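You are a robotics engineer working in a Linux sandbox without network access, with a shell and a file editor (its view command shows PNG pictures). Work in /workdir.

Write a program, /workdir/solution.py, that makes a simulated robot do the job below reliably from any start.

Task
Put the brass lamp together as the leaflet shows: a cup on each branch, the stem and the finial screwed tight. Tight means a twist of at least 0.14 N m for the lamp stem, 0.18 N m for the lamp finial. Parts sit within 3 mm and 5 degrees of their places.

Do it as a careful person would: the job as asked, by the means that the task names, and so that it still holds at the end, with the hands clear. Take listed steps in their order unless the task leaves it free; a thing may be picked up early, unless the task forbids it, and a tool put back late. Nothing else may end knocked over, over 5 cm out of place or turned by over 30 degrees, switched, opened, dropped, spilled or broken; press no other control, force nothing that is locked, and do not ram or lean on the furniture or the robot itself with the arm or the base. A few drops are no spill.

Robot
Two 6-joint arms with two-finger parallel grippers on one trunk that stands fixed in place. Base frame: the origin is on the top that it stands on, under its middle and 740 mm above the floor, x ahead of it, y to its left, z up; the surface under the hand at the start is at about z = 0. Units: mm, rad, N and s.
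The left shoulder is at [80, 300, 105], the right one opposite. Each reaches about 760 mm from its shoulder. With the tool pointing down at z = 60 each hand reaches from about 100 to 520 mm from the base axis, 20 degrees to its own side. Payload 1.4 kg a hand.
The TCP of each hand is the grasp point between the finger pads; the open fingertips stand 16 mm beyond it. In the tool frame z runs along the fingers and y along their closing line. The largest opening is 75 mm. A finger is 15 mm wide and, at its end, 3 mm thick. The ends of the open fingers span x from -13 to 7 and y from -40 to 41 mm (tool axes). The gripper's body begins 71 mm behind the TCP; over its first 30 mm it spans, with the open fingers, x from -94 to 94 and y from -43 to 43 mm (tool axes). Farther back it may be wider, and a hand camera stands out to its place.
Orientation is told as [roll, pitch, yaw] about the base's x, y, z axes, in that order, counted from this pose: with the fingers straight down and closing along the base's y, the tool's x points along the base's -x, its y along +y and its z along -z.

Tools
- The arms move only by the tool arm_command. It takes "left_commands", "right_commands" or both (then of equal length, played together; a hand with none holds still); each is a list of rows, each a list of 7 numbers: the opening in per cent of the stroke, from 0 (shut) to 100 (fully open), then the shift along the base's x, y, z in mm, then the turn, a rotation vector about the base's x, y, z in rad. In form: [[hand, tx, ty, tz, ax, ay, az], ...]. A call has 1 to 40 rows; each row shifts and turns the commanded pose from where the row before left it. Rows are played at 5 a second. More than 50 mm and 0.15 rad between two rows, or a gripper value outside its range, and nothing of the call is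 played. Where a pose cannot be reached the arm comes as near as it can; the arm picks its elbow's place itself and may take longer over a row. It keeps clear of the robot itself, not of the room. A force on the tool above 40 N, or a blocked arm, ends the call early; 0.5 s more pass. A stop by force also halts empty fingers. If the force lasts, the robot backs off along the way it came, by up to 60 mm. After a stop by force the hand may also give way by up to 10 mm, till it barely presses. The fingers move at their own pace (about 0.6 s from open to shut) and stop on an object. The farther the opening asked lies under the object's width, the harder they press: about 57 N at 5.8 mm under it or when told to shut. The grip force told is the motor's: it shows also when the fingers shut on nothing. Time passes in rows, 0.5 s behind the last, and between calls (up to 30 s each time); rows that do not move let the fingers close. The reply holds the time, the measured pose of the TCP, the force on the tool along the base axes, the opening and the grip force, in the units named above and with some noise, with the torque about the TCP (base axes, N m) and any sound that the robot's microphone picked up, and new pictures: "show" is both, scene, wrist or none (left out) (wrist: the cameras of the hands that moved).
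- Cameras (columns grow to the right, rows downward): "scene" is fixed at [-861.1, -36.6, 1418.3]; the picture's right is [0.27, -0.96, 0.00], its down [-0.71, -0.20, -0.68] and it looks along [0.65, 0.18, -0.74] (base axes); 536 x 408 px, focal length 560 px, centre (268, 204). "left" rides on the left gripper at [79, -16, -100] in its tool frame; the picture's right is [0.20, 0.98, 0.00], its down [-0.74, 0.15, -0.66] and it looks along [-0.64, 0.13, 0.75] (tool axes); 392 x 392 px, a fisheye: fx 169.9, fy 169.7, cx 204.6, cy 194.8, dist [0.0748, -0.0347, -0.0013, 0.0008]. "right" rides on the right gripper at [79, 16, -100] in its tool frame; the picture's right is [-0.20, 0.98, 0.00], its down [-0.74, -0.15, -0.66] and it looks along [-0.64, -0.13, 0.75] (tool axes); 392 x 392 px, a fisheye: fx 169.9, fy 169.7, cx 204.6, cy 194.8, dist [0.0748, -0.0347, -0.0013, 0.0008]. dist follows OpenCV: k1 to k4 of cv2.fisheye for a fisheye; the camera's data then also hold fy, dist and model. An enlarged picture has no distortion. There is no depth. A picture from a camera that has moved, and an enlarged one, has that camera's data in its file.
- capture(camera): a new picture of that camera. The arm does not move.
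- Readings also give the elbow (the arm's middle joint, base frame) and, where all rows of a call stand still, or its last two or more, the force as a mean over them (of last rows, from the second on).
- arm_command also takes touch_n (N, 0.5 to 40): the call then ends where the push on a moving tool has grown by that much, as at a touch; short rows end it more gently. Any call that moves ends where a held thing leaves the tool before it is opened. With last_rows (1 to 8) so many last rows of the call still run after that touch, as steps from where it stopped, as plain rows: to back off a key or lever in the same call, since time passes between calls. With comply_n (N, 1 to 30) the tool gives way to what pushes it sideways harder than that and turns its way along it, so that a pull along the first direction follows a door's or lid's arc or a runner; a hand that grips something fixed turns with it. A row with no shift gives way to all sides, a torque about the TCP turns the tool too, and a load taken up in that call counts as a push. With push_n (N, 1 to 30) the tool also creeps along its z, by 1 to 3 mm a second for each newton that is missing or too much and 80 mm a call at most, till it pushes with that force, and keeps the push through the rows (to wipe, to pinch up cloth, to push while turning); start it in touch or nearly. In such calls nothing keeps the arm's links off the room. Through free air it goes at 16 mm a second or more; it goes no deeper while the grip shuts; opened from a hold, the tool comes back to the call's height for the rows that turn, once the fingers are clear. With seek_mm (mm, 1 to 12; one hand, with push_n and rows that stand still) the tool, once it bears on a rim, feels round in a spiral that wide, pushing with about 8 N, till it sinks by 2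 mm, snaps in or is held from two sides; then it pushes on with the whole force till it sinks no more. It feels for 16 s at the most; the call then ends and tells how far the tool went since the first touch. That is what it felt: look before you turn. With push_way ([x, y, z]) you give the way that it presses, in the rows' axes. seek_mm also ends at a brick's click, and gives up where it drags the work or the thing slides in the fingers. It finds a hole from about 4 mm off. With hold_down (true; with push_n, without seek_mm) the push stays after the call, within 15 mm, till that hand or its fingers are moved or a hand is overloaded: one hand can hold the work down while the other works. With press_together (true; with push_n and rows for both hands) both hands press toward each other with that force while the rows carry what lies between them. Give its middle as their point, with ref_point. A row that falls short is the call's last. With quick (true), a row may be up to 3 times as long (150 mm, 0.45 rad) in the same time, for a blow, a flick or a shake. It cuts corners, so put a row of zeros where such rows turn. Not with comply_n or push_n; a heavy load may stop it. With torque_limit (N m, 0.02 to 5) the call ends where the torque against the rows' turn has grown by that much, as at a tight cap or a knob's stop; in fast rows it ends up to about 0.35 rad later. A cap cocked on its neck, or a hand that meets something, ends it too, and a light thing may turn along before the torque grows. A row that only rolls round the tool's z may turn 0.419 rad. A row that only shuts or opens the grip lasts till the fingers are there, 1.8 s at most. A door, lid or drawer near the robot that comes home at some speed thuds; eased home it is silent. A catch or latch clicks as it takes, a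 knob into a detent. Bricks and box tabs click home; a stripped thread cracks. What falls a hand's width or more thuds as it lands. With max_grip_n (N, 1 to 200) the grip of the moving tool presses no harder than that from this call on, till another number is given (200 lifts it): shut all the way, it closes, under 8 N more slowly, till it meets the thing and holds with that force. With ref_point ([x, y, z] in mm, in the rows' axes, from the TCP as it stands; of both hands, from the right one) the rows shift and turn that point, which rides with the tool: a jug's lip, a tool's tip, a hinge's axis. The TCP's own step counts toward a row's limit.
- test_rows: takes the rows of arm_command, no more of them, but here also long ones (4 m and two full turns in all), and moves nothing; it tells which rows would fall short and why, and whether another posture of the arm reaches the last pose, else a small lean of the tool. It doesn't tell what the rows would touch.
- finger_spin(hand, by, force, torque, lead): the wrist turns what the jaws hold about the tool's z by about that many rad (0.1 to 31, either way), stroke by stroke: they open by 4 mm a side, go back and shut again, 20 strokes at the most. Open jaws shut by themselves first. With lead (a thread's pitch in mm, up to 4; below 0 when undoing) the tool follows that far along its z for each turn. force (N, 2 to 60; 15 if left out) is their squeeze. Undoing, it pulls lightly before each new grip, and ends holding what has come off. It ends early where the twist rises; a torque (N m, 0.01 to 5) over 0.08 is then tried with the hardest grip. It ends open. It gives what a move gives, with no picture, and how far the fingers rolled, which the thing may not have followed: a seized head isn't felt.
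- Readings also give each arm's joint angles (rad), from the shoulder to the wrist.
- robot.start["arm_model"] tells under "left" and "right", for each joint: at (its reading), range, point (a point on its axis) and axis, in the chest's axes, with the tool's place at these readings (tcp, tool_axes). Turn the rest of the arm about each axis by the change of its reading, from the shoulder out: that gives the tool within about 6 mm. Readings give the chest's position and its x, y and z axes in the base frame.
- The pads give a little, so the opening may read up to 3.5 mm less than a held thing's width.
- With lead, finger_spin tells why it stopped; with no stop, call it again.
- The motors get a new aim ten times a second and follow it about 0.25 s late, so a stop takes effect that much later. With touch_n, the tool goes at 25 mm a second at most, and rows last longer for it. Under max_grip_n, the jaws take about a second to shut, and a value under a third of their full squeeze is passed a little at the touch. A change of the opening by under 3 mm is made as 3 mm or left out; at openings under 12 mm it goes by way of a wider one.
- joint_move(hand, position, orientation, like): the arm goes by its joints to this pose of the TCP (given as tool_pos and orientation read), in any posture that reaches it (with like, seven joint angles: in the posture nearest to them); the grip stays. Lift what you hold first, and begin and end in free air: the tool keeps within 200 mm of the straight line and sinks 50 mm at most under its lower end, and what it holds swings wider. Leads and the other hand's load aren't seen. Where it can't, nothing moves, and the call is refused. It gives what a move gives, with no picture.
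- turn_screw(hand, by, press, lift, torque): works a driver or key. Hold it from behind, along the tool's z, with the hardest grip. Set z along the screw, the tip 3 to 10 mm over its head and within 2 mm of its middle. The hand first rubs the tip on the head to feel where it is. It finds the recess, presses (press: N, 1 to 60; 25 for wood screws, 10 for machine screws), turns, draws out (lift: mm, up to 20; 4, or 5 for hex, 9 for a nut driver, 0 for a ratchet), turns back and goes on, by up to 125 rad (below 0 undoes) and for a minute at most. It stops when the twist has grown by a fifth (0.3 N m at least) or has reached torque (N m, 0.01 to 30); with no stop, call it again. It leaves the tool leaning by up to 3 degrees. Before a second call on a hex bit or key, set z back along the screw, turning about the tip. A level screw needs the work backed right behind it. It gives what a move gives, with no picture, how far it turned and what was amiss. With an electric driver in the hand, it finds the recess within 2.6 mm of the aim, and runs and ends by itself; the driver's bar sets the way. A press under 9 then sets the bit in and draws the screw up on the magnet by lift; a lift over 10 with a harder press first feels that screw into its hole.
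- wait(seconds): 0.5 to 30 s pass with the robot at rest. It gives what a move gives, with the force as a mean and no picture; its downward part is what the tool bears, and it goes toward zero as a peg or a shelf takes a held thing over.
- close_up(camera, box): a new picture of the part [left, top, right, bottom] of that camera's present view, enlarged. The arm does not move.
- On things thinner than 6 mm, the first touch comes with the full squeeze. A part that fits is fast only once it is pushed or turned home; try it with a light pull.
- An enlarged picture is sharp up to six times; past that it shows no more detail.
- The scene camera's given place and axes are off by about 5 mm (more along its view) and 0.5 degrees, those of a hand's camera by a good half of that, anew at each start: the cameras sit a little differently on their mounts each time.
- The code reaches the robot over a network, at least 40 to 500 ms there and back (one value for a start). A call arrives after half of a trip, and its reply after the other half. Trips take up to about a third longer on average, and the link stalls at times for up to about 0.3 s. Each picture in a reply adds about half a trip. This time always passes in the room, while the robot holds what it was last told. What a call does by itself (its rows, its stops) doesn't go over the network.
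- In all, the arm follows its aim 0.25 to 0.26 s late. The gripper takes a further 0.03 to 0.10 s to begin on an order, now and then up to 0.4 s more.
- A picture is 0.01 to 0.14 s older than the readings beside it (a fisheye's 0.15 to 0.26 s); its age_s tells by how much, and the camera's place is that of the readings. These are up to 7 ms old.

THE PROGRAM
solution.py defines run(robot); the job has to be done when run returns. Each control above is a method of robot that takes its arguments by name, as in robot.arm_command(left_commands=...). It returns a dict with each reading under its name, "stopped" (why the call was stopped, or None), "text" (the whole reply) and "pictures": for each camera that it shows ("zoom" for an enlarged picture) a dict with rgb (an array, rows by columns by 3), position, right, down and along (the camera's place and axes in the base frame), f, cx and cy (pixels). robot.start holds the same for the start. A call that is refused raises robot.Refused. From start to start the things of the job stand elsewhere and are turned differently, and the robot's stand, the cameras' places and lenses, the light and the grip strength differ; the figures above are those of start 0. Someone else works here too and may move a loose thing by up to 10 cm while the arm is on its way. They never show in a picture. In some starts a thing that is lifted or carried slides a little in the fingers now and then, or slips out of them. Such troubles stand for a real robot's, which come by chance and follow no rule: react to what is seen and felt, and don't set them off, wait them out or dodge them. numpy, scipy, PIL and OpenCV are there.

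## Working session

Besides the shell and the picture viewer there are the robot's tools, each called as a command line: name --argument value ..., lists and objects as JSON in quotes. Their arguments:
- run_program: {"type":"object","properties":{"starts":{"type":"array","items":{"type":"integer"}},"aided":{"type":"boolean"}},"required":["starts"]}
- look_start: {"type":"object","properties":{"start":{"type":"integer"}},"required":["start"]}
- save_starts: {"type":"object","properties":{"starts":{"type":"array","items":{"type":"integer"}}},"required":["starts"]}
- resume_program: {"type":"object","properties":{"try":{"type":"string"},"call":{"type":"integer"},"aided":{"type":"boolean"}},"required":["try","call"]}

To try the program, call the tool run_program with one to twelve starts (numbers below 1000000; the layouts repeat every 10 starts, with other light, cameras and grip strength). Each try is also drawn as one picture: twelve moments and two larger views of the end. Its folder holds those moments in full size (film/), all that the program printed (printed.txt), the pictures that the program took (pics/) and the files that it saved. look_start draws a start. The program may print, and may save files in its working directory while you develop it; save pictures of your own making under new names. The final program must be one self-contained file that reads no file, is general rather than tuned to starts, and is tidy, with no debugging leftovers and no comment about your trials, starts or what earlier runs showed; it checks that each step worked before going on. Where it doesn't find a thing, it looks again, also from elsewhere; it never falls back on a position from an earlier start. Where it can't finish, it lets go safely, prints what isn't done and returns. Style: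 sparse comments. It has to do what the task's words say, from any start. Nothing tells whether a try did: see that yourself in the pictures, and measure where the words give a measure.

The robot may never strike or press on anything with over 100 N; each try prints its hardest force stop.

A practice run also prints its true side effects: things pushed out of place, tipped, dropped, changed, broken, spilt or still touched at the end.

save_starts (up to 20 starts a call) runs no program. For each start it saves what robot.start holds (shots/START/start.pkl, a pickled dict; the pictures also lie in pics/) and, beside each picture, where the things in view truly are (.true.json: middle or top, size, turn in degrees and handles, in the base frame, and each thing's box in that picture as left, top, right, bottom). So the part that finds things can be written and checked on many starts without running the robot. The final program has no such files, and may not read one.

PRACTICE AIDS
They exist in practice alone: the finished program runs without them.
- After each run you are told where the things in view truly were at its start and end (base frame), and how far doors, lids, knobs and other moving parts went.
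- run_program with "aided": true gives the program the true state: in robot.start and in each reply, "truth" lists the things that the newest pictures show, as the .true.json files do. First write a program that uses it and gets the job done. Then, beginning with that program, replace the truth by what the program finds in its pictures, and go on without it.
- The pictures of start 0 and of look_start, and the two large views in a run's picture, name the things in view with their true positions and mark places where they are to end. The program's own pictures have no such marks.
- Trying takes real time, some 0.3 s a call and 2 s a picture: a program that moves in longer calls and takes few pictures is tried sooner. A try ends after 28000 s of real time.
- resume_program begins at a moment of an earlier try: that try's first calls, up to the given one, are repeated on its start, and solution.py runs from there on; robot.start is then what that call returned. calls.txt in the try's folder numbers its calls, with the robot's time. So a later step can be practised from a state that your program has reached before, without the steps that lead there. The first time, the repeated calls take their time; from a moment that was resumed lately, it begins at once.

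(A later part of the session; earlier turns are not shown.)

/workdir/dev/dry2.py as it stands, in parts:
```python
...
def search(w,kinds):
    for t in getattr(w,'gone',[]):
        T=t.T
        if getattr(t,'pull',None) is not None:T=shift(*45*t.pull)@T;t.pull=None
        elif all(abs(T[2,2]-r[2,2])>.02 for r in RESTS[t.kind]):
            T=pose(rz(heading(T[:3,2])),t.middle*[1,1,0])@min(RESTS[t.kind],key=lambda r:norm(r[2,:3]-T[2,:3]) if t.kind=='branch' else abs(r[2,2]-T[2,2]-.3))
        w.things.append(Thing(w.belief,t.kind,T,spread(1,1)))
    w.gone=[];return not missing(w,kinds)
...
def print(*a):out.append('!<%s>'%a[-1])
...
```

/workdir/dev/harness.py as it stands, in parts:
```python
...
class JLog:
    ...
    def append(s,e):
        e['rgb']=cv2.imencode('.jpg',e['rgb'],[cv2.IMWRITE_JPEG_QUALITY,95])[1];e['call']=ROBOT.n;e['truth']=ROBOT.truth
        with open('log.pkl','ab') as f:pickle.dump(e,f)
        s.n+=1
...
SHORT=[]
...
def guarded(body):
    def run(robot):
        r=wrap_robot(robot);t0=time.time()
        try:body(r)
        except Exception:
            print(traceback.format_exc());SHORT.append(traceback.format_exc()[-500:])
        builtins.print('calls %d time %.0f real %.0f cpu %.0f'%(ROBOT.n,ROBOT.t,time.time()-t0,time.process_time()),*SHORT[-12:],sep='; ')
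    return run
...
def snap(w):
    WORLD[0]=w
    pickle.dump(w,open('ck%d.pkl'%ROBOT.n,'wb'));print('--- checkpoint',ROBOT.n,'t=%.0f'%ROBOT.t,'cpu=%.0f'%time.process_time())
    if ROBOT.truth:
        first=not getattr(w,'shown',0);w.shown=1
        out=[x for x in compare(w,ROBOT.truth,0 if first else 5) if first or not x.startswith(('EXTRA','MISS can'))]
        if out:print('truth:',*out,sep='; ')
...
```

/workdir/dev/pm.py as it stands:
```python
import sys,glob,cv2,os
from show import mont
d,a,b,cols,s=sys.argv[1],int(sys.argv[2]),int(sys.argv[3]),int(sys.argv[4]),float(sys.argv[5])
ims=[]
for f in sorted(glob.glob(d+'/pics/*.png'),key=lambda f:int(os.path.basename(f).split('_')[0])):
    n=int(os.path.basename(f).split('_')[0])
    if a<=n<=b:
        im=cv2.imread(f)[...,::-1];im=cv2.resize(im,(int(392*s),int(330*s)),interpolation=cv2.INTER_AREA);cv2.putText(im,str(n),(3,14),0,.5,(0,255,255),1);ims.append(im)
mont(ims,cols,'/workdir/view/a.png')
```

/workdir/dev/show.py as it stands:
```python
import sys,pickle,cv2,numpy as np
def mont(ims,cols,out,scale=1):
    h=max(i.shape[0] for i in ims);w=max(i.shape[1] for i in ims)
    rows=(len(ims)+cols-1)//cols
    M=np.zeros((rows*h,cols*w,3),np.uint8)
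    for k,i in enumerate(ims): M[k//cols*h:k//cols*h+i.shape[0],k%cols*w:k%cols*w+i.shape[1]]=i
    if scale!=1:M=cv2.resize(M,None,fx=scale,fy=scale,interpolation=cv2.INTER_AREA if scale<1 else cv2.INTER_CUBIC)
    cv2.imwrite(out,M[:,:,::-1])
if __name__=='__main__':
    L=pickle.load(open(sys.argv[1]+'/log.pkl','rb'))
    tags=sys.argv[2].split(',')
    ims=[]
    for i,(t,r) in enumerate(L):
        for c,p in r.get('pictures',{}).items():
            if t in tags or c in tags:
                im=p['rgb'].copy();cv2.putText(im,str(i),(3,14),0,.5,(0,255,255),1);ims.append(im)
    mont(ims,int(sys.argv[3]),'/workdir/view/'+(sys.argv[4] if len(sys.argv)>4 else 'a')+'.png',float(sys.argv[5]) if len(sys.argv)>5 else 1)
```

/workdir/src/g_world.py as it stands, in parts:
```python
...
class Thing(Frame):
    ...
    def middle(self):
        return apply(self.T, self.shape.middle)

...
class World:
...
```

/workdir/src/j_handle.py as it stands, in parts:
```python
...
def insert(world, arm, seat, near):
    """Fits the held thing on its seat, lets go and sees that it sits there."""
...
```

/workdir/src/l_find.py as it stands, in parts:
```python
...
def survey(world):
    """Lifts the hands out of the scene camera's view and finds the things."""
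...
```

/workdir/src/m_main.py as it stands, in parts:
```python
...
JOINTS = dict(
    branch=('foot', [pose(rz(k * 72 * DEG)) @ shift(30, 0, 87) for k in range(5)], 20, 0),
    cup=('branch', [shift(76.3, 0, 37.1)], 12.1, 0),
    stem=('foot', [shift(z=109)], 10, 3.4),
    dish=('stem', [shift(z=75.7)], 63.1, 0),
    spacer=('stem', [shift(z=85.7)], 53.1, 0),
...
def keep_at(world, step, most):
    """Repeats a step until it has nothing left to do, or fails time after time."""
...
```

```bash
cd /workdir && cat src/l_find.py
```

```text
# ---------------------------------------------------------------- finding things

COUNTS = dict(foot=1, branch=5, cup=5, stem=1, dish=1, spacer=1, bowl=1, finial=1, rack=1, can=1)
YAWS = dict(foot=np.arange(0, 72, 12), branch=np.arange(0, 360, 7.5), stem=np.arange(0, 360, 7.5), rack=np.arange(0, 360, 5))


def colours(view):
    """Masks of the brass (with all else that is yellow), the wood, the table and the can's lemon yellow."""
    level = np.log(cv2.GaussianBlur(view.rgb.astype(np.float32), (0, 0), 1) + 10)
    red, yellow = level[..., 0] - level[..., 1], level[..., 1] - level[..., 2]
    glint = (level[..., 0] > 5.5) & (yellow > .15)
    brass = ((yellow > .5) | glint) & (red > -.03)
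    dull = ~brass & (red > .22) & (yellow > -.15)
    hue = cv2.GaussianBlur(yellow - .4 * red, (0, 0), 1.5)
    wood = dull & (hue > np.percentile(np.r_[hue[dull], -.1], 30) + .09)
    cast = np.clip(np.median(np.r_[red[dull & ~wood], np.full(200, .45)]) - .45, -.1, .1)
    return brass, wood, dull & ~wood, (yellow > .7) & (red - .8 * cast < .235 * yellow) & (level[..., 0] < 5.45)


def morph(mask, how, size):
    return cv2.morphologyEx(mask.astype(np.uint8), how, cv2.getStructuringElement(cv2.MORPH_ELLIPSE, (size, size))) > 0


def on_level(view, camera, pixels, z):
    """Where the rays of these pixels meet the height z."""
    rays = view.rays(pixels) @ camera[:3, :3].T
    return camera[:3, 3] + rays * (z - camera[2, 3]) / np.minimum(rays[..., 2:], -.02)


def covered(world, view, camera, things):
    """The pixels that the robot, the leaflet or these things take up."""
    mask, back = np.zeros((view.h, view.w), np.uint8), inv(camera)
    solids = [apply(t.T, (CAN_BERTH if t.kind == 'can' else t.shape).faces) for t in things]
    solids += [apply(world.leaflet.T, LEAFLET.faces)] if world.leaflet else []
    for face in apply(back, np.concatenate(solids + [np.zeros((0, 3, 3))])):
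        if face[:, 2].min() > 10:
            cv2.fillConvexPoly(mask, np.clip(view.project(face), -9999, 9999).round().astype(np.int32), 1)
    balls = moved(back, np.vstack([arm.balls(arm.q, arm.width) for arm in world.arms.values()] + [MAST]))
    balls = balls[(balls[:, 2] > balls[:, 3] + 25)]
    robot = np.zeros_like(mask)
    for u, r in zip(np.clip(view.project(balls[:, :3]), -9999, 9999), view.f * balls[:, 3] / balls[:, 2]):
        cv2.circle(robot, tuple(u.round().astype(int)), int(r), 1, -1)
    return mask > 0, robot > 0


def find_table(world):
    """Finds the table's outline by its colour; returns points all over its top."""
    count, labels, stats, _ = cv2.connectedComponentsWithStats(morph(colours(world.view)[2], cv2.MORPH_OPEN, 5).astype(np.uint8))
    pixels = np.argwhere(np.isin(labels, [k for k in range(1, count) if stats[k, 4] > 250]))[:, ::-1]
    ground = on_level(world.view, world.camera.T, pixels, 0)[:, :2]
    ground = np.vstack([np.unique(np.round(ground[norm(ground) < 1500] / 8), axis=0) * 8, 50 * SPINS[:, :2, 0]])
    # the table's side has the same colour and makes the top look wider
    world.edges = ConvexHull(ground).equations + [0, 0, 30]
    return ground


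def find_leaflet(world, table):
    """Finds the leaflet, which leans near the table's back edge, by its bright outline and its print; then the wall."""
    view, camera = world.view, world.camera.T
    darkest = view.rgb.min(2).astype(np.float32)
    paper = cv2.morphologyEx(darkest, cv2.MORPH_CLOSE, np.ones((5, 5), np.uint8))
    robot = covered(world, view, camera, [])[1]
    ink = (darkest < .8 * paper) & (paper > .7 * np.percentile(paper, 97)) & ~robot
    maps = np.dstack([np.log(cv2.GaussianBlur(paper, (0, 0), .7) + 10), np.minimum(cv2.GaussianBlur(ink * np.float32(12), (0, 0), 5), 1)])
    maps[robot] = np.nan
    up, steps = unit(LEAN), np.linspace(.07, .93, 7)
    rim = [(420 * (s - .5) * EY + end * LEAN, out) for s in steps for end, out in ((0, -up), (1, up))]
    rim += [(210 * side * EY + s * LEAN, side * EY) for s in steps for side in (-1, 1)]
    rim, out = np.array(rim).transpose(1, 0, 2)
    most = np.where(out[:, 2] < 0, 1., .4)
    best = np.array([500., 0, 0])
    for spans, step, turn, band in (((18, 26, 18), 20, 5, 20), ((5, 5, 4), 8, 2, 10), ((4, 4, 4), 2.5, .6, 5)):
        grid = best + np.stack(np.meshgrid(*[np.arange(-n, n + 1) for n in spans]), -1).reshape(-1, 3) * [step, step, turn * DEG]
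        scores = np.zeros(len(grid))
        for a in np.unique(grid[:, 2]):
            which, way = grid[:, 2] == a, rz(a)[:2, 0]
            points = np.array([rim - band * out, rim + band * out, .6 * rim + .2 * LEAN]) @ rz(a).T + grid[which, None, None] * [1, 1, 0]
            u = view.project(apply(inv(camera), points)).reshape(which.sum(), -1, 2).astype(np.float32)
            seen = cv2.remap(maps, u, None, cv2.INTER_NEAREST, borderValue=(np.nan, np.nan)).reshape(-1, 3, len(rim), 2)
            outline = np.nan_to_num(np.clip(seen[:, 0, :, 0] - seen[:, 1, :, 0], -most, most), nan=.04).mean(1)
            behind = (table @ way).max() - grid[which, :2] @ way
            scores[which] = outline + .5 * np.nan_to_num(seen[:, 2, :, 1] - .6, nan=.1).mean(1) - np.maximum(behind - 330, 0) / 300
        best = grid[np.argmax(scores)]
    trace('leaflet', best / [1, 1, DEG], scores.max())
    if scores.max() < .2:
        return
    T = pose(rz(best[2]), best * [1, 1, 0])
    world.leaflet = Frame(world.belief, None, T, spread((30, 30, .1), (.1, .1, 3)))
    world.belief.measure(world.camera, world.leaflet, inv(camera) @ T, np.linalg.inv(spread((3, 3, 50), (5, 5, 1))))
    turns = best[2] + np.arange(-10, 10, .5) * DEG
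    along = [table @ np.c_[rz(a)[:2, :2], -rz(a)[:2, :2]] for a in turns]
    k = np.argmax([(d > d.max(0) - 20).sum() for d in along])
    wall = pose(rz(turns[k])) @ shift(max(along[k][:, 0].max(), best[:2] @ rz(turns[k])[:2, 0] + LEAN[0] + 20))
    world.wall = Frame(world.belief, world.leaflet, inv(T) @ wall, spread(0, 0))


def find_can(world, arm, view):
    """Looks for the tall can in a hand's wide picture, since an arm may hide it from the scene camera."""
    camera, (_, _, table, lemon) = arm.camera.T, colours(view)
    blind = (covered(world, view, camera, [])[1] | (cv2.blur(view.rgb.max(2), (5, 5)) < 12)) & ~lemon
    spots = camera[:3, 3] * [1, 1, 0] + np.stack(np.meshgrid(*[np.arange(-450, 450, 6.)] * 2, [0.]), -1).reshape(-1, 3)
    side = unit(np.cross(spots - camera[:3, 3], EZ))[:, None]
    heights = np.linspace(12, 180, 9)[:, None] * EZ
    arc = [np.cos(a) * np.cross(side, EZ) + np.sin(a) * side for a in (-.8, -.4, 0, .4, .8)]

    def share(mask, offsets):
        u = view.project(apply(inv(camera), spots[:, None] + np.concatenate(offsets, 1))).astype(np.float32)
        seen = cv2.remap(np.where(blind, np.nan, mask).astype(np.float32), u, None, cv2.INTER_NEAREST, borderValue=np.nan)
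        return np.nansum(seen, 1) / ((~np.isnan(seen)).sum(1) + .1 * seen.shape[1])

    body = share(lemon, [heights + d * side for d in (-22, -8, 8, 22)]) - share(lemon, [heights + d * side for d in (-38, 38)])
    base = share(table, [38 * way for way in arc]) - share(table, [20 * way for way in arc])
    scores = body + 2.5 * np.clip(body, 0, .3) * base
    trace('can', arm.side, spots[scores.argmax(), :2].round(), scores.max().round(2))
    if scores.max() > .55:
        can = Thing(world.belief, 'can', shift(*spots[scores.argmax()]), spread((15, 15, 0), 0))
        can.trust = scores.max() / 2
        world.things.append(can)


def guesses(view, camera, blob, ground, kinds, rests):
    """Poses of parts whose outline covers a blob and spares the bare ground, the best first."""
    centre = np.argwhere(blob).mean(0)[::-1]
    back, found = inv(camera), []
    scale = min(apply(back, on_level(view, camera, centre, 15))[2] / view.f / (3. if 'rack' in kinds else 1.6), 1)
    blob, ground = (cv2.resize(m.astype(np.float32), None, fx=scale, fy=scale, interpolation=cv2.INTER_AREA) for m in (blob, ground))
    rows, columns = np.nonzero(blob > .3)
    low, high = np.array([columns.min(), rows.min()]), np.array([columns.max(), rows.max()]) + 1
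    pad = 170
    inside, around = np.pad(1.15 * blob - .85 * ground - .15, pad, constant_values=-.15), np.pad(-blob, pad)
    for kind in kinds:
        yaws = YAWS[kind] if kind in YAWS and rests is RESTS else np.arange(0, 360, 15)
        for way, rest in enumerate(rests[kind]):
            height = apply(rest, SHAPES[kind].middle)[2]
            spot = on_level(view, camera, centre, height) * [1, 1, 0]
            for yaw in yaws if kind in ('foot', 'branch', 'rack') or abs(rest[2, 2]) < .99 else [0]:
                T = pose(rz(yaw * DEG), spot) @ rest
                u = (view.project(apply(back @ T, SURFACE[kind])) + .5) * scale - .5
                corner = u.min(0).round().astype(int) - 3
                u = (u - corner).round().astype(int)
                if u.max() > 2 * pad - 10:
                    continue
                shape = np.zeros(u.max(0)[::-1] + 4, np.uint8)
                shape[u[:, 1], u[:, 0]] = 1
                shape = cv2.morphologyEx(shape, cv2.MORPH_CLOSE, np.ones((2, 2), np.uint8)).astype(np.float32)
                area, size = shape.sum(), np.array(shape.shape[::-1])
                if not .3 < blob.sum() / area < 12:
                    break
                ring = cv2.dilate(shape, np.ones((5, 5), np.uint8)) - shape
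                a = np.maximum(np.minimum(low, high - size) - 5 + pad, 0)
                b = np.maximum(high, low + size) + 5 + pad
                score = sum(cv2.matchTemplate(image[a[1]:b[1], a[0]:b[0]], kernel / kernel.sum(), cv2.TM_CCORR)
                            for image, kernel in ((inside, shape), (around, ring)))
                _, top, _, at = cv2.minMaxLoc(score)
                place = on_level(view, camera, centre + (a - pad + at - corner) / scale, height) * [1, 1, 0]
                found.append((top + .25 * min(area / blob.sum(), 1), kind, way, yaw, shift(*place - spot) @ T))
    chosen = []
    for guess in sorted(found, key=lambda g: -g[0]):
        alike = [c for _, c in chosen if c[1:3] == guess[1:3]]
        if len(alike) < 6 and (guess[1] == 'foot' or all(abs(wrap((c[3] - guess[3]) * DEG)) > .25 for c in alike)):
            chosen.append((guess[0] - .07 * np.sqrt(len(alike)), guess))
    return [c for _, c in sorted(chosen, key=lambda c: -c[0])[:13] if c[0] > max(chosen[0][0] - .3, .25)]


def on_rack(world, thing):
    racks = [t for t in world.things if t.kind == 'rack' and thing.kind in JOINTS]
    return any((np.abs(apply(inv(t.T) @ thing.T, SURFACE[thing.kind])[:, :2]) < [108, 58]).all(1).any() for t in racks)


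def identify(world, arm, view, blob, ground, kinds, rests):
    """Adds the thing that explains a blob best; tells whether any does."""
    camera = (arm or world).camera
    back, fits, depth = inv(camera.T), [], .06 if arm and rests is PROPPED else .01
    others = [(t.shape, back @ t.T) for t in world.things]
    others.append((Balls(np.vstack([a.balls(a.q, a.width) for a in world.arms.values()] + [MAST])), back))

    def tried(score, kind, way, T, propped=False):
        sight = np.r_[inv(back @ T)[:3, 3], 0, 0, 0]
        cov = about(SHAPES[kind], T, spread(4, 8) if propped else spread((3, 3, .5), (1, 1, 5))) + np.outer(sight, sight) * depth ** 2
        found = fit(view, SHAPES[kind], back @ T, cov, others, 1, False)
        flat = pose(rz(rotvec((camera.T @ found.T)[:3, :3] @ T[:3, :3].T)[2])) @ T
        middle = apply(flat, SHAPES[kind].middle)
        flat = shift(*on_level(view, camera.T, view.project(apply(found.T, SHAPES[kind].middle)), middle[2]) - middle) @ flat
        shown = found.count / max(len(visible_edges(view, SHAPES[kind], found.T)[0]), SHAPES[kind].radius)
        shown *= view.inside(view.project(apply(found.T, SHAPES[kind].hull))).mean()
        merit = found.quality + .3 * score - .1 * propped - .08 * (way > 0 and kind not in ('stem', 'finial')) - max(.6 - shown, 0)
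        fits.append((merit, found, score, kind, way, flat, propped))
        return flat

    for score, kind, way, _, T in guesses(view, camera.T, blob, ground, kinds, rests):
        tried(score, kind, way, T, rests is PROPPED)
    for _, found, score, kind, way, T, _ in sorted(fits, key=lambda f: -f[0])[:3]:
        if rests is PROPPED:
            tried(score, kind, way, camera.T @ found.T, True)
        elif found.quality < .6 and kind in JOINTS:
            tried(score, kind, way, tried(score, kind, way, T, True))
    most = max([f[1].quality * f[1].count for f in fits] + [1])
    fits = sorted([(f[0] + .15 * (f[1].quality * f[1].count / most - 1), *f[1:]) for f in fits], key=lambda f: -f[0])
    trace('identify', world, arm, view, fits)
    if not fits or fits[0][0] < .62:
        return False
    merit, found, _, kind, _, flat, propped = fits[0]
    thing = Thing(world.belief, kind, camera.T @ found.T if propped else flat, spread(.15, .25))
    thing.propped = propped or on_rack(world, thing)
    thing.loosen(about(thing.shape, thing.T, spread((25, 25, 10 * thing.propped), (6 * thing.propped, 6 * thing.propped, 8))))
    world.belief.measure(camera, thing, found.T, np.linalg.inv(spread(1 + .008 * norm(found.T[:3, 3]), 4)))
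    world.things.append(thing)
    thing.trust = merit
    world.study(arm, view, thing)
    for other in [t for t in world.things if not t.propped and not t.parent and on_rack(world, t)]:
        other.propped = True
        other.loosen(other.freedom(4, 6))
    return True


def unexplained(world, arm, view):
    """Blobs of wood or brass on the table that no known thing accounts for: (mask, bare ground, kinds)."""
    camera = (arm or world).camera.T
    brass, wood, table, lemon = colours(view)
    known = covered(world, view, camera, [t for t in world.things if t.kind != 'rack'])[0]
    grain = norm(on_level(view, camera, np.array([view.w, view.h]) / 2, 0) - camera[:3, 3]) / view.f
    size = int(np.clip(4 / grain, 1, 9)) * 2 + 1
    known = morph(known, cv2.MORPH_DILATE, size)
    brass = morph(brass, cv2.MORPH_CLOSE, size) & ~known
    jobs = [(brass, (wood | table) & ~brass, [k for k in COUNTS if k != 'rack'], 110)]
    if not any(t.kind == 'rack' for t in world.things):
        plank = morph(morph(wood & ~morph(brass | known, cv2.MORPH_DILATE, size), cv2.MORPH_OPEN, size), cv2.MORPH_CLOSE, 4 * size + 1)
        jobs.insert(0, (plank, table & ~plank, ['rack'], 4000))
    blobs = []
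    for mask, ground, kinds, least in jobs:
        _, labels, stats, centres = cv2.connectedComponentsWithStats(mask.astype(np.uint8))
        for k in 1 + np.argsort(-stats[1:, 4]):
            place, blob = on_level(view, camera, centres[k], 15), labels == k
            if stats[k, 4] * (norm(place - camera[:3, 3]) / view.f) ** 2 > least and norm(place) < 1150:
                if ground[morph(blob, cv2.MORPH_DILATE, 2 * size + 1) & ~blob].mean() > .2:
                    blobs.append((blob, ground, ['can'] if lemon[blob].mean() > .6 else kinds))
    return blobs


def scan(world, arm, view):
    """Identifies what a picture shows that is not known yet, each blob in a close-up of its own."""
    camera, done = (arm or world).camera, []
    for _ in range(25):
        places = [(on_level(view, camera.T, np.argwhere(b)[::7, ::-1], 10), kinds) for b, _, kinds in unexplained(world, arm, view)]
        places = [(p, kinds) for p, kinds in places if all(norm(p.mean(0) - d) > 10 for d in done)]
        if not places:
            break
        points, kinds = places[0]
        done.append(points.mean(0))
        close = world.enlarge(arm, np.vstack([points + 18 * step for step in (EX, -EX, EY, -EY)]))
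        u = close.project(apply(inv(camera.T), points)).astype(int)
        u = u[close.inside(u)]
        blobs = [b for b in unexplained(world, arm, close) if b[2] == kinds and b[0][u[:, 1], u[:, 0]].sum() > .15 * len(u)]
        if blobs and not identify(world, arm, close, *blobs[0], RESTS) and (world.last_seen is not None or world.setbacks):
            identify(world, arm, close, *blobs[0][:2], missing(world, [k for k in kinds if k in JOINTS]), PROPPED)
    for kind, count in COUNTS.items():
        for thing in sorted((t for t in world.things if t.kind == kind), key=lambda t: -t.trust - 9 * bool(t.parent))[count:]:
            world.things.remove(thing)


def scan_scene(world, kinds=COUNTS):
    for x in np.linspace(0, .62, 3):
        for y in np.linspace(0, .62, 3):
            box = np.array([x, y, x + .38, y + .38]) * np.tile([world.view.w, world.view.h], 2)
            if missing(world, kinds):
                scan(world, None, View(world.robot.close_up(camera='scene', box=box.tolist())['pictures']['zoom']))


def scan_round(world, arm, place):
    ring = place * [1, 1, 0] + 150 * SPINS[::3, :3, 0]
    scan(world, arm, world.enlarge(arm, ring, 0))


def missing(world, kinds):
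    return [kind for kind in kinds if sum(t.kind == kind for t in world.things) < COUNTS[kind]]


def search(world, kinds):
    """Looks for missing things: where one was last seen, with the scene camera, then all over with the hands."""
    ready = [arm for arm in world.arms.values() if arm.calibrated and not arm.held]
    near = world.focus if world.last_seen is None else world.last_seen
    for arm in ready:
        if norm(arm.T[:3, 3] - near) < 200:
            scan_round(world, arm, near)
    scan_scene(world, kinds)
    grid = np.stack(np.meshgrid(np.arange(-100, 850, 170.), np.arange(-700, 800, 170.), [10.]), -1).reshape(-1, 3)
    grid = grid[world.margin(grid) > -150]
    places = [near * [1, 1, 0]] * 2 + sorted(grid, key=lambda p: norm(p - near))
    for n, place in enumerate(places):
        if not missing(world, kinds):
            return True
        arm = min(world.arms.values(), key=lambda a: norm(a.base.T[:3, 3] - place) - 330 * a.calibrated)
        if 130 < norm(arm.base.T[:2, 3] - place[:2]) < 800 and not arm.held:
            make_room(world, arm, place)
            q = viewpoints(world, arm, place, (260, 440), 25 if arm.calibrated else 45, 100 if norm(place - world.focus) < 400 else 205)
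            steep = arm.frames(q)[:, 6, 2, :3] @ arm.mount[:3, 2]
            if go_to_any(world, arm, q[np.argsort(2 * steep + .3 * norm(q - arm.q) * (n != 1))]):
                scan_round(world, arm, place)
                if n % 6 == 1:
                    scan_scene(world, kinds)
    return not missing(world, kinds)


def inspect(world, thing, least=.42):
    """Tells whether the scene camera or, from up to two sides, a hand's camera sees a thing."""
    if world.look(None, thing, least=least + .1)[0]:
        return True
    for arm in [a for a in world.arms.values() if a.calibrated and not a.held and norm(a.base.T[:3, 3] - thing.middle) < 650][:1]:
        make_room(world, arm, thing.middle)
        for far in (0, 1):
            q = viewpoints(world, arm, thing.middle, (170, 300), 25, 80)
            if go_to_any(world, arm, q[np.argsort(np.abs(norm(q - arm.q) - far))]) and world.look(arm, thing, least=least)[0]:
                return True
    return False


def follow_foot(world):
    """Finds the foot anew with the scene camera, in case it has been pushed; its parts ride along."""
    foot, before = world.foot, world.belief.P.copy()
    for mm, degrees in ((1, 1), (8, 6), (45, 12)):
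        foot.loosen(foot.freedom(mm, degrees))
        if world.look(None, foot, least=.5)[0]:
            return world.look(None, foot)[0]
    world.belief.P = before
    return False


def review(world):
    """Checks that there is brass wherever a part should be; drops those that are gone and looks for them."""
    view = world.view = View(world.robot.capture(camera='scene')['pictures']['scene'])
    brass = morph(colours(view)[0], cv2.MORPH_DILATE, 3)
    robot, gone = morph(covered(world, view, world.camera.T, [])[1], cv2.MORPH_DILATE, 7), []
    for thing in [t for t in world.things if t.kind not in ('rack', 'can') and t not in world.held]:
        u = view.project(apply(inv(world.camera.T) @ thing.T, SURFACE[thing.kind])).round().astype(int)
        x, y = u[view.inside(u)].T
        shown = brass[y, x][~robot[y, x]]
        if len(shown) > .6 * len(u) and shown.mean() < (.7 if thing.kind == 'foot' else .4):
            trace('doubt', thing.kind, thing.middle.round(), shown.mean())
            if thing.seat or thing is world.foot:
                follow_foot(world)
            thing.loosen(thing.freedom(*((.3, .5) if thing.seat else (3, 4))))
            if not (inspect(world, thing) if thing.seat else world.look(None, thing)[0]) and not thing.bears:
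                world.forget(thing)
                gone.append(thing.kind)
    scan_scene(world, gone)


def audit(world):
    """Fits each part that could have been knocked off the lamp in a new picture; drops those that are gone."""
    world.shaken = False
    fitted = [t for kind in (*TIGHT, 'cup', 'branch') for t in world.things if t.seat and t.kind == kind]
    if fitted:
        follow_foot(world)
    for thing in (t for t in fitted if not t.bears):
        thing.loosen(thing.freedom(.3, .5))
        if not inspect(world, thing):
            world.forget(thing)
        elif thing.kind not in TIGHT and not thing.seat.holds(thing, .5):
            thing.seat.part = thing.seat = None
        trace('audit', thing.kind, thing.middle.round(), thing in world.things, thing.seat and np.round(thing.seat.offset(thing), 2))


def found_on(world, seat):
    """Tells whether a part that was lost has come to rest on this seat."""
    thing = Thing(world.belief, seat.kind, seat.T, spread(0, 0))
    thing.reset(seat.host, seat.local @ shift(z=seat.bite), spread((.5, .5, 1.5), 1))
    world.things.append(thing)
    if inspect(world, thing, .52) and seat.holds(thing, seat.bite):
        thing.seat, seat.part = seat, thing
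    else:
        world.things.remove(thing)
    return bool(seat.part)


def survey(world):
    """Lifts the hands out of the scene camera's view and finds the things."""
    for arm in world.arms.values():
        find_can(world, arm, arm.view)
        arm.play(arm.course([np.r_[arm.q[0], FOLDED[0]]]), rest=1)
        find_can(world, arm, View(world.robot.capture(camera=arm.side)['pictures'][arm.side]))
    for again in range(3):
        world.view = View(world.robot.capture(camera='scene')['pictures']['scene'])
        if not world.leaflet:
            find_leaflet(world, find_table(world))
        if not again:
            park(world, world.arms['left'])
        scan_scene(world)
        if world.leaflet and world.foot:
            break
        park(world, world.arms['left' if again else 'right'], .6)
```

```bash
cd /workdir && tail -75 runs/045_start164/calls.txt | cut -c1-150; python - <<'E'
import glob,os
fs=sorted(glob.glob('/workdir/runs/045_start164/pics/*.png'),key=lambda f:int(os.path.basename(f).split('_')[0]))
print(len(fs));print([os.path.basename(f) for f in fs[:70]])
E
cat src/g_world.py
```

```text
823 1008.5 s wait
824 1008.6 s capture
825 1010.8 s wait
826 1010.9 s capture
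827 1013.0 s wait
828 1013.1 s capture
829 1015.3 s wait
830 1015.4 s capture
831 1017.5 s wait
832 1017.7 s test_rows
833 1022.0 s arm_command
834 1022.1 s capture
835 1022.3 s close_up
836 1022.4 s close_up
837 1022.6 s close_up
838 1022.7 s close_up
839 1022.9 s close_up
840 1023.0 s close_up
841 1023.1 s close_up
842 1023.3 s capture
843 1025.5 s wait
844 1025.5 s capture
845 1027.8 s wait
846 1027.8 s capture
847 1030.0 s wait
848 1030.1 s capture
849 1032.3 s wait
850 1032.3 s capture
851 1034.5 s wait
852 1034.6 s capture
853 1036.8 s wait
854 1036.8 s capture
855 1039.0 s wait
856 1039.1 s capture
857 1041.3 s wait
858 1041.3 s capture
859 1043.5 s wait
860 1043.6 s capture
861 1045.8 s wait
862 1045.9 s capture
863 1046.0 s close_up
864 1046.2 s close_up
865 1046.4 s close_up
866 1046.5 s close_up
867 1046.7 s close_up
868 1046.8 s close_up
869 1047.0 s close_up
870 1047.1 s capture
871 1049.3 s wait
872 1049.3 s capture
873 1051.5 s wait
874 1051.6 s capture
875 1053.8 s wait
876 1053.9 s capture
877 1056.1 s wait
878 1056.1 s capture
879 1058.3 s wait
880 1058.4 s capture
881 1060.6 s wait
882 1060.6 s capture
883 1062.8 s wait
884 1062.9 s capture
885 1065.1 s wait
886 1065.1 s capture
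887 1067.3 s wait
888 1067.4 s capture
889 1069.6 s wait
890 1069.7 s capture
891 1069.8 s close_up
892 1070.0 s close_up
893 1070.1 s close_up
894 1070.3 s close_up
895 1070.4 s close_up
896 1070.6 s close_up
897 1070.7 s close_up
406
['000_scene.png', '000_left.png', '000_right.png', '002_left.png', '005_right.png', '006_scene.png', '007_zoom.png', '008_zoom.png', '009_zoom.png', '010_zoom.png', '011_zoom.png', '012_zoom.png', '013_zoom.png', '014_zoom.png', '015_zoom.png', '016_zoom.png', '017_zoom.png', '018_zoom.png', '019_zoom.png', '020_zoom.png', '022_zoom.png', '023_zoom.png', '024_zoom.png', '025_zoom.png', '026_zoom.png', '027_zoom.png', '029_zoom.png', '030_zoom.png', '031_zoom.png', '032_zoom.png', '033_zoom.png', '034_scene.png', '037_zoom.png', '038_zoom.png', '042_zoom.png', '043_zoom.png', '047_zoom.png', '048_zoom.png', '051_zoom.png', '052_zoom.png', '056_zoom.png', '057_zoom.png', '061_zoom.png', '062_zoom.png', '065_zoom.png', '066_zoom.png', '070_zoom.png', '071_zoom.png', '074_zoom.png', '075_zoom.png', '079_zoom.png', '080_zoom.png', '081_zoom.png', '082_zoom.png', '083_zoom.png', '084_scene.png', '085_zoom.png', '086_zoom.png', '087_zoom.png', '088_zoom.png', '089_zoom.png', '090_zoom.png', '091_zoom.png', '092_zoom.png', '093_scene.png', '095_scene.png', '099_zoom.png', '104_zoom.png', '105_zoom.png', '106_scene.png']
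# ---------------------------------------------------------------- the room

SURFACE = {kind: shape.surface(3. if shape.radius > 100 else 2.) for kind, shape in SHAPES.items()}
LEAFLET_POINTS, CAN_POINTS = LEAFLET.surface(7.), CAN_BERTH.surface(7.)
TREES = {kind: cKDTree(points) for kind, points in SURFACE.items()}
CARGO = {kind: np.pad(shape.surface(5.), ((0, 0), (0, 1))) for kind, shape in SHAPES.items()}


def about(shape, T, cov):
    """A covariance of moves about a shape's middle along the table's axes, as one of its twists."""
    A = adjoint(inv(T) @ shift(*apply(T, shape.middle)))
    return A @ cov @ A.T


class Thing(Frame):
    def __init__(self, belief, kind, T, cov):
        super().__init__(belief, None, T, cov)
        self.kind, self.seat, self.seats = kind, None, {}
        self.propped, self.handy, self.moves, self.trust = False, False, 0, 1.

    @property
    def shape(self):
        return SHAPES[self.kind]

    @property
    def middle(self):
        return apply(self.T, self.shape.middle)

    @property
    def bears(self):
        return any(seat.part for seat in self.seats.values())

    @property
    def lift(self):
        """How far it must be raised to come free."""
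        return JOINTS[self.kind][2] + 12 if isinstance(self.parent, Thing) else 25

    def moved_from(self, T):
        ends = self.shape.hull if self.kind in ('foot', 'branch') else self.shape.hull * EZ
        return norm(apply(self.T, ends) - apply(T, ends)).max()

    def freedom(self, mm, degrees):
        """The covariance of a small move; a thing on the table stays on it."""
        flat = not (self.parent or self.propped)
        return about(self.shape, self.T, spread(mm * np.array([1, 1, .02 ** flat]), degrees * np.array([.02 ** flat, .02 ** flat, 1])))


class World:
    def __init__(self, robot):
        self.robot, self.belief = robot, Belief()
        self.arms = {side: Arm(robot, self.belief, side) for side in SIDES}
        self.view = View(robot.start['pictures']['scene'])
        self.camera = Frame(self.belief, None, self.view.T, spread((5, 5, 9), .55))
        self.table = Frame(self.belief, None, np.eye(4), spread(0, 0))
        self.things, self.rng = [], np.random.default_rng(1)
        self.leaflet = self.wall = self.edges = self.last_seen = None
        # the tool's pose in the step under way, those at which steps failed, and the failures in a row
        self.attempt, self.failed, self.setbacks = None, [], 0
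        # the grasps in which a part has swung round, and the sweeps made so far
        self.blamed, self.raked = [], []
        # whether a mishap may have knocked something off the lamp
        self.shaken = False

    @property
    def foot(self):
        return next((t for t in self.things if t.kind == 'foot'), None)

    @property
    def held(self):
        return [arm.held for arm in self.arms.values() if arm.held]

    @property
    def props(self):
        cans = [apply(t.T, CAN_POINTS) for t in self.things if t.kind == 'can']
        return cans + ([apply(self.leaflet.T, LEAFLET_POINTS)] if self.leaflet else [])

    @property
    def planes(self):
        return [np.r_[-self.wall.T[:3, 0], self.wall.T[:3, 0] @ self.wall.T[:3, 3]]] if self.wall else []

    @property
    def focus(self):
        return self.foot.middle if self.foot else np.mean([t.middle for t in self.things] + [[350, 0, 60]], 0)

    def other(self, arm):
        return next(a for a in self.arms.values() if a is not arm)

    def forget(self, thing):
        """Drops a thing that is not where it was believed to be."""
        self.things.remove(thing)
        self.last_seen = thing.middle
        if thing.seat:
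            thing.seat.part, thing.seat.done = None, False

    def margin(self, points):
        """How far points lie inside the table's edge."""
        return -(points[..., :2] @ self.edges[:, :2].T + self.edges[:, 2]).max(-1)

    def enlarge(self, arm, points, border=.12):
        """A close-up of these points from an arm's camera or (None) the scene's."""
        eye = arm or self
        box = eye.view.box_for(apply(inv(eye.camera.T), points), border)
        reply = self.robot.close_up(camera=arm.side if arm else 'scene', box=box.tolist())
        view = View(reply['pictures']['zoom'])
        if arm:
            arm.set_read(view.T @ inv(arm.mount))
        return view

    def blockers(self, camera, thing):
        """What may stand between a camera and a thing."""
        back, eye = inv(camera.T), camera.T[:3, 3]
        ray = unit(thing.middle - eye)
        others = [(t.shape, back @ t.T) for t in self.things if t is not thing
                  and norm(np.cross(t.middle - eye, ray)) < t.shape.radius + thing.shape.radius]
        balls = np.vstack([arm.balls(arm.q, arm.width) for arm in self.arms.values()])
        near = norm(np.cross(balls[:, :3] - eye, ray)) < balls[:, 3] + thing.shape.radius
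        return others + [(Balls(balls[near] + [0, 0, 0, .7]), back)]

    def study(self, arm, view, thing, least=.42):
        """Fits a thing in a picture and takes the fit in, if it is good."""
        camera = (arm or self).camera
        others = self.blockers(camera, thing)
        for again in (False, True):
            prior, cov = self.belief.expect(camera, thing)
            sight = np.r_[inv(prior)[:3, 3], 0, 0, 0]
            noise = spread(.12, .15) + np.outer(sight, sight) * (.003 if arm else .006) ** 2
            found = improve(view, thing.shape, fit(view, thing.shape, prior, cov + noise, others), prior, cov + noise, others)
            d = untwist(inv(prior) @ found.T)
            found.surprise = np.sqrt(d @ np.linalg.solve(cov + noise, d))
            found.good = found.quality > least and not (arm and arm.held is thing and arm.pad_gap(camera.T @ found.T) > 16)
            trace('study', self, arm, view, thing, prior, found)
            if again or not found.good or found.surprise < 3.5:
                break
            for mover in {arm, thing.parent} & set(self.arms.values()):
                mover.loosen(found.surprise ** 2 / 4)
            if arm and thing.kind in MASS and not thing.parent and found.surprise > 4.5:
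                thing.propped = True
                thing.loosen(thing.freedom(2, 3))
            thing.loosen(thing.freedom(.1 * found.surprise, .15 * found.surprise))
        if found.good:
            self.belief.absorb(camera, thing, found.T, found.info, noise)
        return found

    def outline(self, arm, thing):
        """Points that enclose a thing, wherever it may be."""
        _, cov = self.belief.expect((arm or self).camera, thing)
        doubt = 2 * np.sqrt(np.diag(cov)[:3].max())
        hull = thing.shape.hull
        return apply(thing.T, hull + doubt * unit(hull - thing.shape.middle))

    def look(self, arm, *things, least=.42):
        view = self.enlarge(arm, np.vstack([self.outline(arm, t) for t in things]))
        return [self.study(arm, view, t, least).good for t in things]


class Space:
    """Tells how far an arm, with what it holds, stays clear of the rest."""

    def __init__(self, world, arm, without=(), extra=()):
        self.arm, self.planes, self.failed, self.blamed, self.shy = arm, world.planes, world.failed, world.blamed, 0
        things = [t for t in world.things if t not in without and t is not arm.held]
        self.parts = cKDTree(np.vstack([apply(t.T, SURFACE[t.kind]) for t in things] + list(extra) + [[0, 0, -999]]))
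        self.props = cKDTree(np.vstack(world.props + [[0, 0, -999]]))
        other = world.other(arm)
        rest = moved(other.frames(other.q)[0], LIMBS[0]) if other in without else other.balls(other.q, other.width)
        self.balls = np.vstack([rest + [0, 0, 0, 14], moved(other.told_base, PLINTH) + [0, 0, 0, 6], MAST])

    def gap(self, balls, far=30.):
        """The clearance of any array of sets of balls, up to far."""
        centres, radii = balls[..., :3], balls[..., 3]
        gaps = np.minimum(centres[..., 2] - radii + np.where((radii > 0) & (radii < 4), 4, 1.5), far)
        for plane in self.planes:
            gaps = np.minimum(gaps, centres @ plane[:3] + plane[3] - radii)
        for group in (radii < 6, radii >= 6):
            if group.any():
                reach = radii[group].max() + far
                for tree, doubt in ((self.parts, 0), (self.props, 4)):
                    d = tree.query(centres[group], distance_upper_bound=reach + doubt)[0]
                    gaps[group] = np.minimum(gaps[group], d - radii[group] - doubt)
        flat = centres.reshape(-1, 3)
        low, high = flat.min(0) - 50 - far, flat.max(0) + 50 + far
        near = self.balls[((self.balls[:, :3] + self.balls[:, 3:] > low) & (self.balls[:, :3] - self.balls[:, 3:] < high)).all(1)]
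        if len(near):
            d = cdist(flat, near[:, :3]) - near[:, 3]
            gaps = np.minimum(gaps, d.min(1).reshape(radii.shape) - radii - 8)
        return gaps.min(-1)

    def clearance(self, q, opening, cargo=None, far=30.):
        """The clearance at joint readings q; cargo are balls in the tool's frame."""
        arm, q = self.arm, np.atleast_2d(q)
        frames = arm.frames(q)
        hand = hand_balls(opening, arm.mount[:3, 3])
        balls = moved(frames[:, 6], hand if cargo is None else np.vstack([hand, cargo]))
        limbs = {k: moved(frames[:, k], b) for k, b in LIMBS.items()}
        gaps = self.gap(np.concatenate([balls, limbs[1], limbs[2], limbs[3]], 1), far)
        coarse = np.concatenate([balls[:, :2 * len(FINGER):7], balls[:, 2 * len(FINGER):len(hand)], balls[:, len(hand)::9]], 1)
        coarse = coarse[:, coarse[0, :, 3] < 30]
        # the robot keeps a margin of its own round its body
        fixed = np.vstack([MAST[:8], moved(arm.told_base, PLINTH)])
        own = [limbs[0], limbs[1], limbs[2][:, :-2], np.broadcast_to(fixed, (len(q), *fixed.shape))]
        own = np.concatenate([b + [0, 0, 0, m + self.shy] for b, m in zip(own, (26, 14, 5, 14))], 1)
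        d = norm(coarse[:, :, None, :3] - own[:, None, :, :3]) - coarse[:, :, None, 3] - own[:, None, :, 3]
        return np.minimum(gaps, 4 * d.min((1, 2)))


def cargo_of(thing, grip):
    return moved(grip, CARGO[thing.kind])


def waypoints(arm, ends, rng):
    """Joint readings above, behind and between the two ends of a move."""
    poses = []
    for _ in range(260):
        share = rng.choice([0, 1, rng.random()])
        T = arm.frames(ends[0] + share * (ends[1] - ends[0]))[6]
        out, size = unit((T[:3, 3] - arm.base.T[:3, 3]) * [1, 1, 0]), rng.uniform(.1, 1)
        turn = rot(np.cross(out, EZ) * rng.uniform(0, size) + rng.normal(size=3) * .15 * size)
        step = EZ * rng.uniform(100, 240) - out * rng.uniform(-40, 160) + rng.normal(size=3) * 50
        poses.append(pose(turn @ T[:3, :3], T[:3, 3] + size * step))
    for T in arm.frames(ends)[:, 6]:
        poses += [shift(*d * way) @ T for d in (20, 45, 80) for way in (EZ, -T[:3, 2], unit(EZ - T[:3, 2]))]
    lifted = [q + [0, -back, back - up, up / 2, 0, 0] for q in ends for back, up in ((.15, .1), (.3, .25), (.55, .45))]
    stray = ends[rng.integers(2, size=60)] + rng.normal(size=(60, 6)) * [.4, .3, .3, .4, .3, .5] - [0, .3, 0, 0, 0, 0]
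    q = np.vstack([arm.joints(np.array(poses), 0), np.clip(np.vstack([lifted, stray]), LOW + .05, HIGH - .05)])
    return q[leeway(q) > .02]


def find_path(space, start, goal, opening, cargo):
    """A list of joint readings from start to goal that keeps clear, or None."""
    ends, rng = np.array([start, goal]), np.random.default_rng()

    def height(q):
        balls = moved(space.arm.frames(q)[:, 6], hand_balls(opening, space.arm.mount[:3, 3]))
        return (balls[..., 2] - balls[..., 3]).min(1)

    tight, low = space.clearance(ends, opening, cargo) - .5, height(ends) - 2

    def usable(q, margin):
        away = np.abs(q[:, None] - ends).max(2)
        need = np.minimum((tight + 3 * margin * np.maximum(away - .03, 0)).min(1), margin)
        floor = np.minimum((low + 12 * margin * np.maximum(away - .12, 0)).min(1), 62)
        return (height(q) >= floor) & (space.clearance(q, opening, cargo, margin) >= need)

    def free(a, b, margin):
        q = densify(np.array([a, b]), .035)
        return all(usable(q[k::4], margin).all() for k in (2, 0, 1, 3) if k < len(q))

    def way_out(q):
        for _ in range(9):
            steps = q + unit(rng.normal(size=(40, 6))) * [.07, .07, .09, .14, .14, .14]
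            gaps = space.clearance(steps, opening, cargo, 32)
            best = np.argmax(gaps + .1 * np.minimum(height(steps), 90) - 99 * (leeway(steps) < 0))
            yield (q := steps[best])
            if gaps[best] > 30:
                break

    if free(start, goal, 14):
        return [start, goal]
    for margin in (14, 11, 7):
        q = waypoints(space.arm, ends, rng)
        q = np.vstack([ends, *way_out(start), *way_out(goal)] + [part[usable(part, margin + 3)] for part in np.array_split(q, 8)])
        cost, excess = norm((q[:, None] - q) * [1.3, 1.3, 1, .6, .5, .3]), np.maximum(height(q) - low.max() - 30, 0)
        cost = cost + .4 * cost ** 2 + .1 + .002 * (excess[:, None] + excess)
        cost[0, 1] = cost[1, 0] = np.inf
        checked = set()
        for _ in range(150):
            before, path = dijkstra(cost, indices=0, return_predecessors=True)[1], [1]
            while before[path[0]] >= 0:
                path.insert(0, before[path[0]])
            if path[0] != 0:
                break
            for a, b in set(zip(path, path[1:])) - checked:
                if not free(q[a], q[b], margin):
                    alike = np.exp(-(norm(q - q[a])[:, None] ** 2 + norm(q - q[b]) ** 2) / .2)
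                    cost += .3 * (alike + alike.T)
                    cost[a, b] = cost[b, a] = np.inf
                    break
                checked.add((a, b))
            else:
                for k in path[1:-1]:
                    if free(q[path[path.index(k) - 1]], q[path[path.index(k) + 1]], margin + 2):
                        path.remove(k)
                return list(q[path])
```

```bash
cd /workdir/dev && python pm.py /workdir/runs/045_start164 0 59 10 .4
```

```text
(no output)
```

View /workdir/view/a.png

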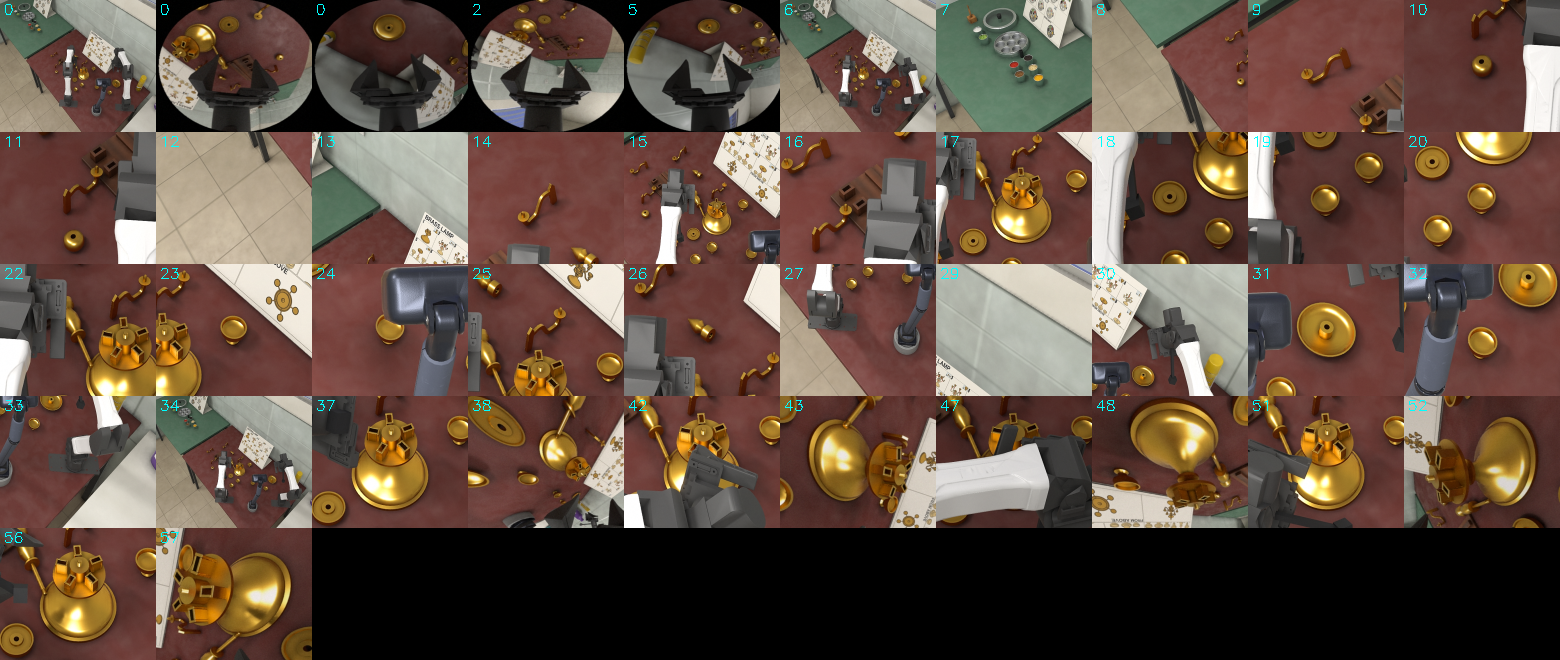

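```bash
cd /workdir && cat > solution.py <<'E'
import sys;sys.path.insert(0,'/workdir/dev')
import harness as H
from harness import *
def body(robot):
    w=World(robot);survey(w);snap(w)
    keep_at(w,get_ready,4);search(w,[*JOINTS,'rack']);snap(w)
    SHORT.append(str([(t.kind,t.middle.round().tolist(),round(t.trust,2),t.propped) for t in w.things if t.kind in('can','rack','spacer')]))
run=guarded(body)
E
```

```text
(no output)
```

run_program --starts '[164]' --aided true

```text
start 164: the program ran to its end; ended at 79 s after 107 calls; force stops 0; side effects: none; picture: runs/046_start164/film.png
truly, at the start (base frame, mm): lamp foot middle [410.0, 156.0, 60.0], turned -135.0 degrees; lamp branch middle [761.0, 364.0, 21.0], turned 141.0 degrees; oil cup middle [268.0, 168.0, 16.0], turned -120.0 degrees; lamp branch middle [662.0, 557.0, 21.0], turned 123.0 degrees; oil cup middle [200.0, -144.0, 16.0], turned -149.0 degrees; lamp branch middle [519.0, 485.0, 21.0], turned -35.0 degrees; oil cup middle [207.0, 235.0, 16.0], turned -72.0 degrees; lamp branch middle [564.0, 154.0, 21.0], turned -42.0 degrees; oil cup middle [490.0, 37.0, 16.0], turned -65.0 degrees; lamp branch middle [252.0, 334.0, 21.0], turned -14.0 degrees; oil cup middle [251.0, -1.0, 16.0], turned 158.0 degrees; drip dish middle [338.0, 256.0, 5.0], turned -28.0 degrees; ball spacer middle [420.0, 487.0, 11.0], turned 59.0 degrees; oil bowl middle [321.0, -226.0, 11.0], turned 125.0 degrees; lamp stem middle [482.0, 243.0, 16.0], turned 113.0 degrees; lamp finial middle [663.0, 269.0, 13.0], turned 142.0 degrees
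truly, at the end (base frame, mm): lamp foot middle [410.0, 156.0, 60.0], turned -135.0 degrees; lamp branch middle [761.0, 364.0, 21.0], turned 141.0 degrees; oil cup middle [268.0, 168.0, 16.0], turned -120.0 degrees; lamp branch middle [662.0, 557.0, 21.0], turned 123.0 degrees; oil cup middle [200.0, -144.0, 16.0], turned -149.0 degrees; lamp branch middle [519.0, 485.0, 21.0], turned -35.0 degrees; oil cup middle [207.0, 235.0, 16.0], turned -72.0 degrees; lamp branch middle [564.0, 154.0, 21.0], turned -42.0 degrees; oil cup middle [490.0, 37.0, 16.0], turned -65.0 degrees; lamp branch middle [252.0, 334.0, 21.0], turned -14.0 degrees; oil cup middle [251.0, -1.0, 16.0], turned 158.0 degrees; drip dish middle [338.0, 256.0, 5.0], turned -28.0 degrees; ball spacer middle [420.0, 487.0, 11.0], turned 59.0 degrees; oil bowl middle [321.0, -226.0, 11.0], turned 125.0 degrees; lamp stem middle [482.0, 243.0, 16.0], turned 113.0 degrees; lamp finial middle [663.0, 269.0, 13.0], turned 142.0 degrees
calls 107 time 79 real 74 cpu 24; [('can', [268.0, -464.0, 98.0], np.float64(0.62), False), ('spacer', [443.0, 495.0, -18.0], np.float64(0.88), True), ('rack', [561.0, 391.0, 13.0], np.float64(0.89), False)]
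```

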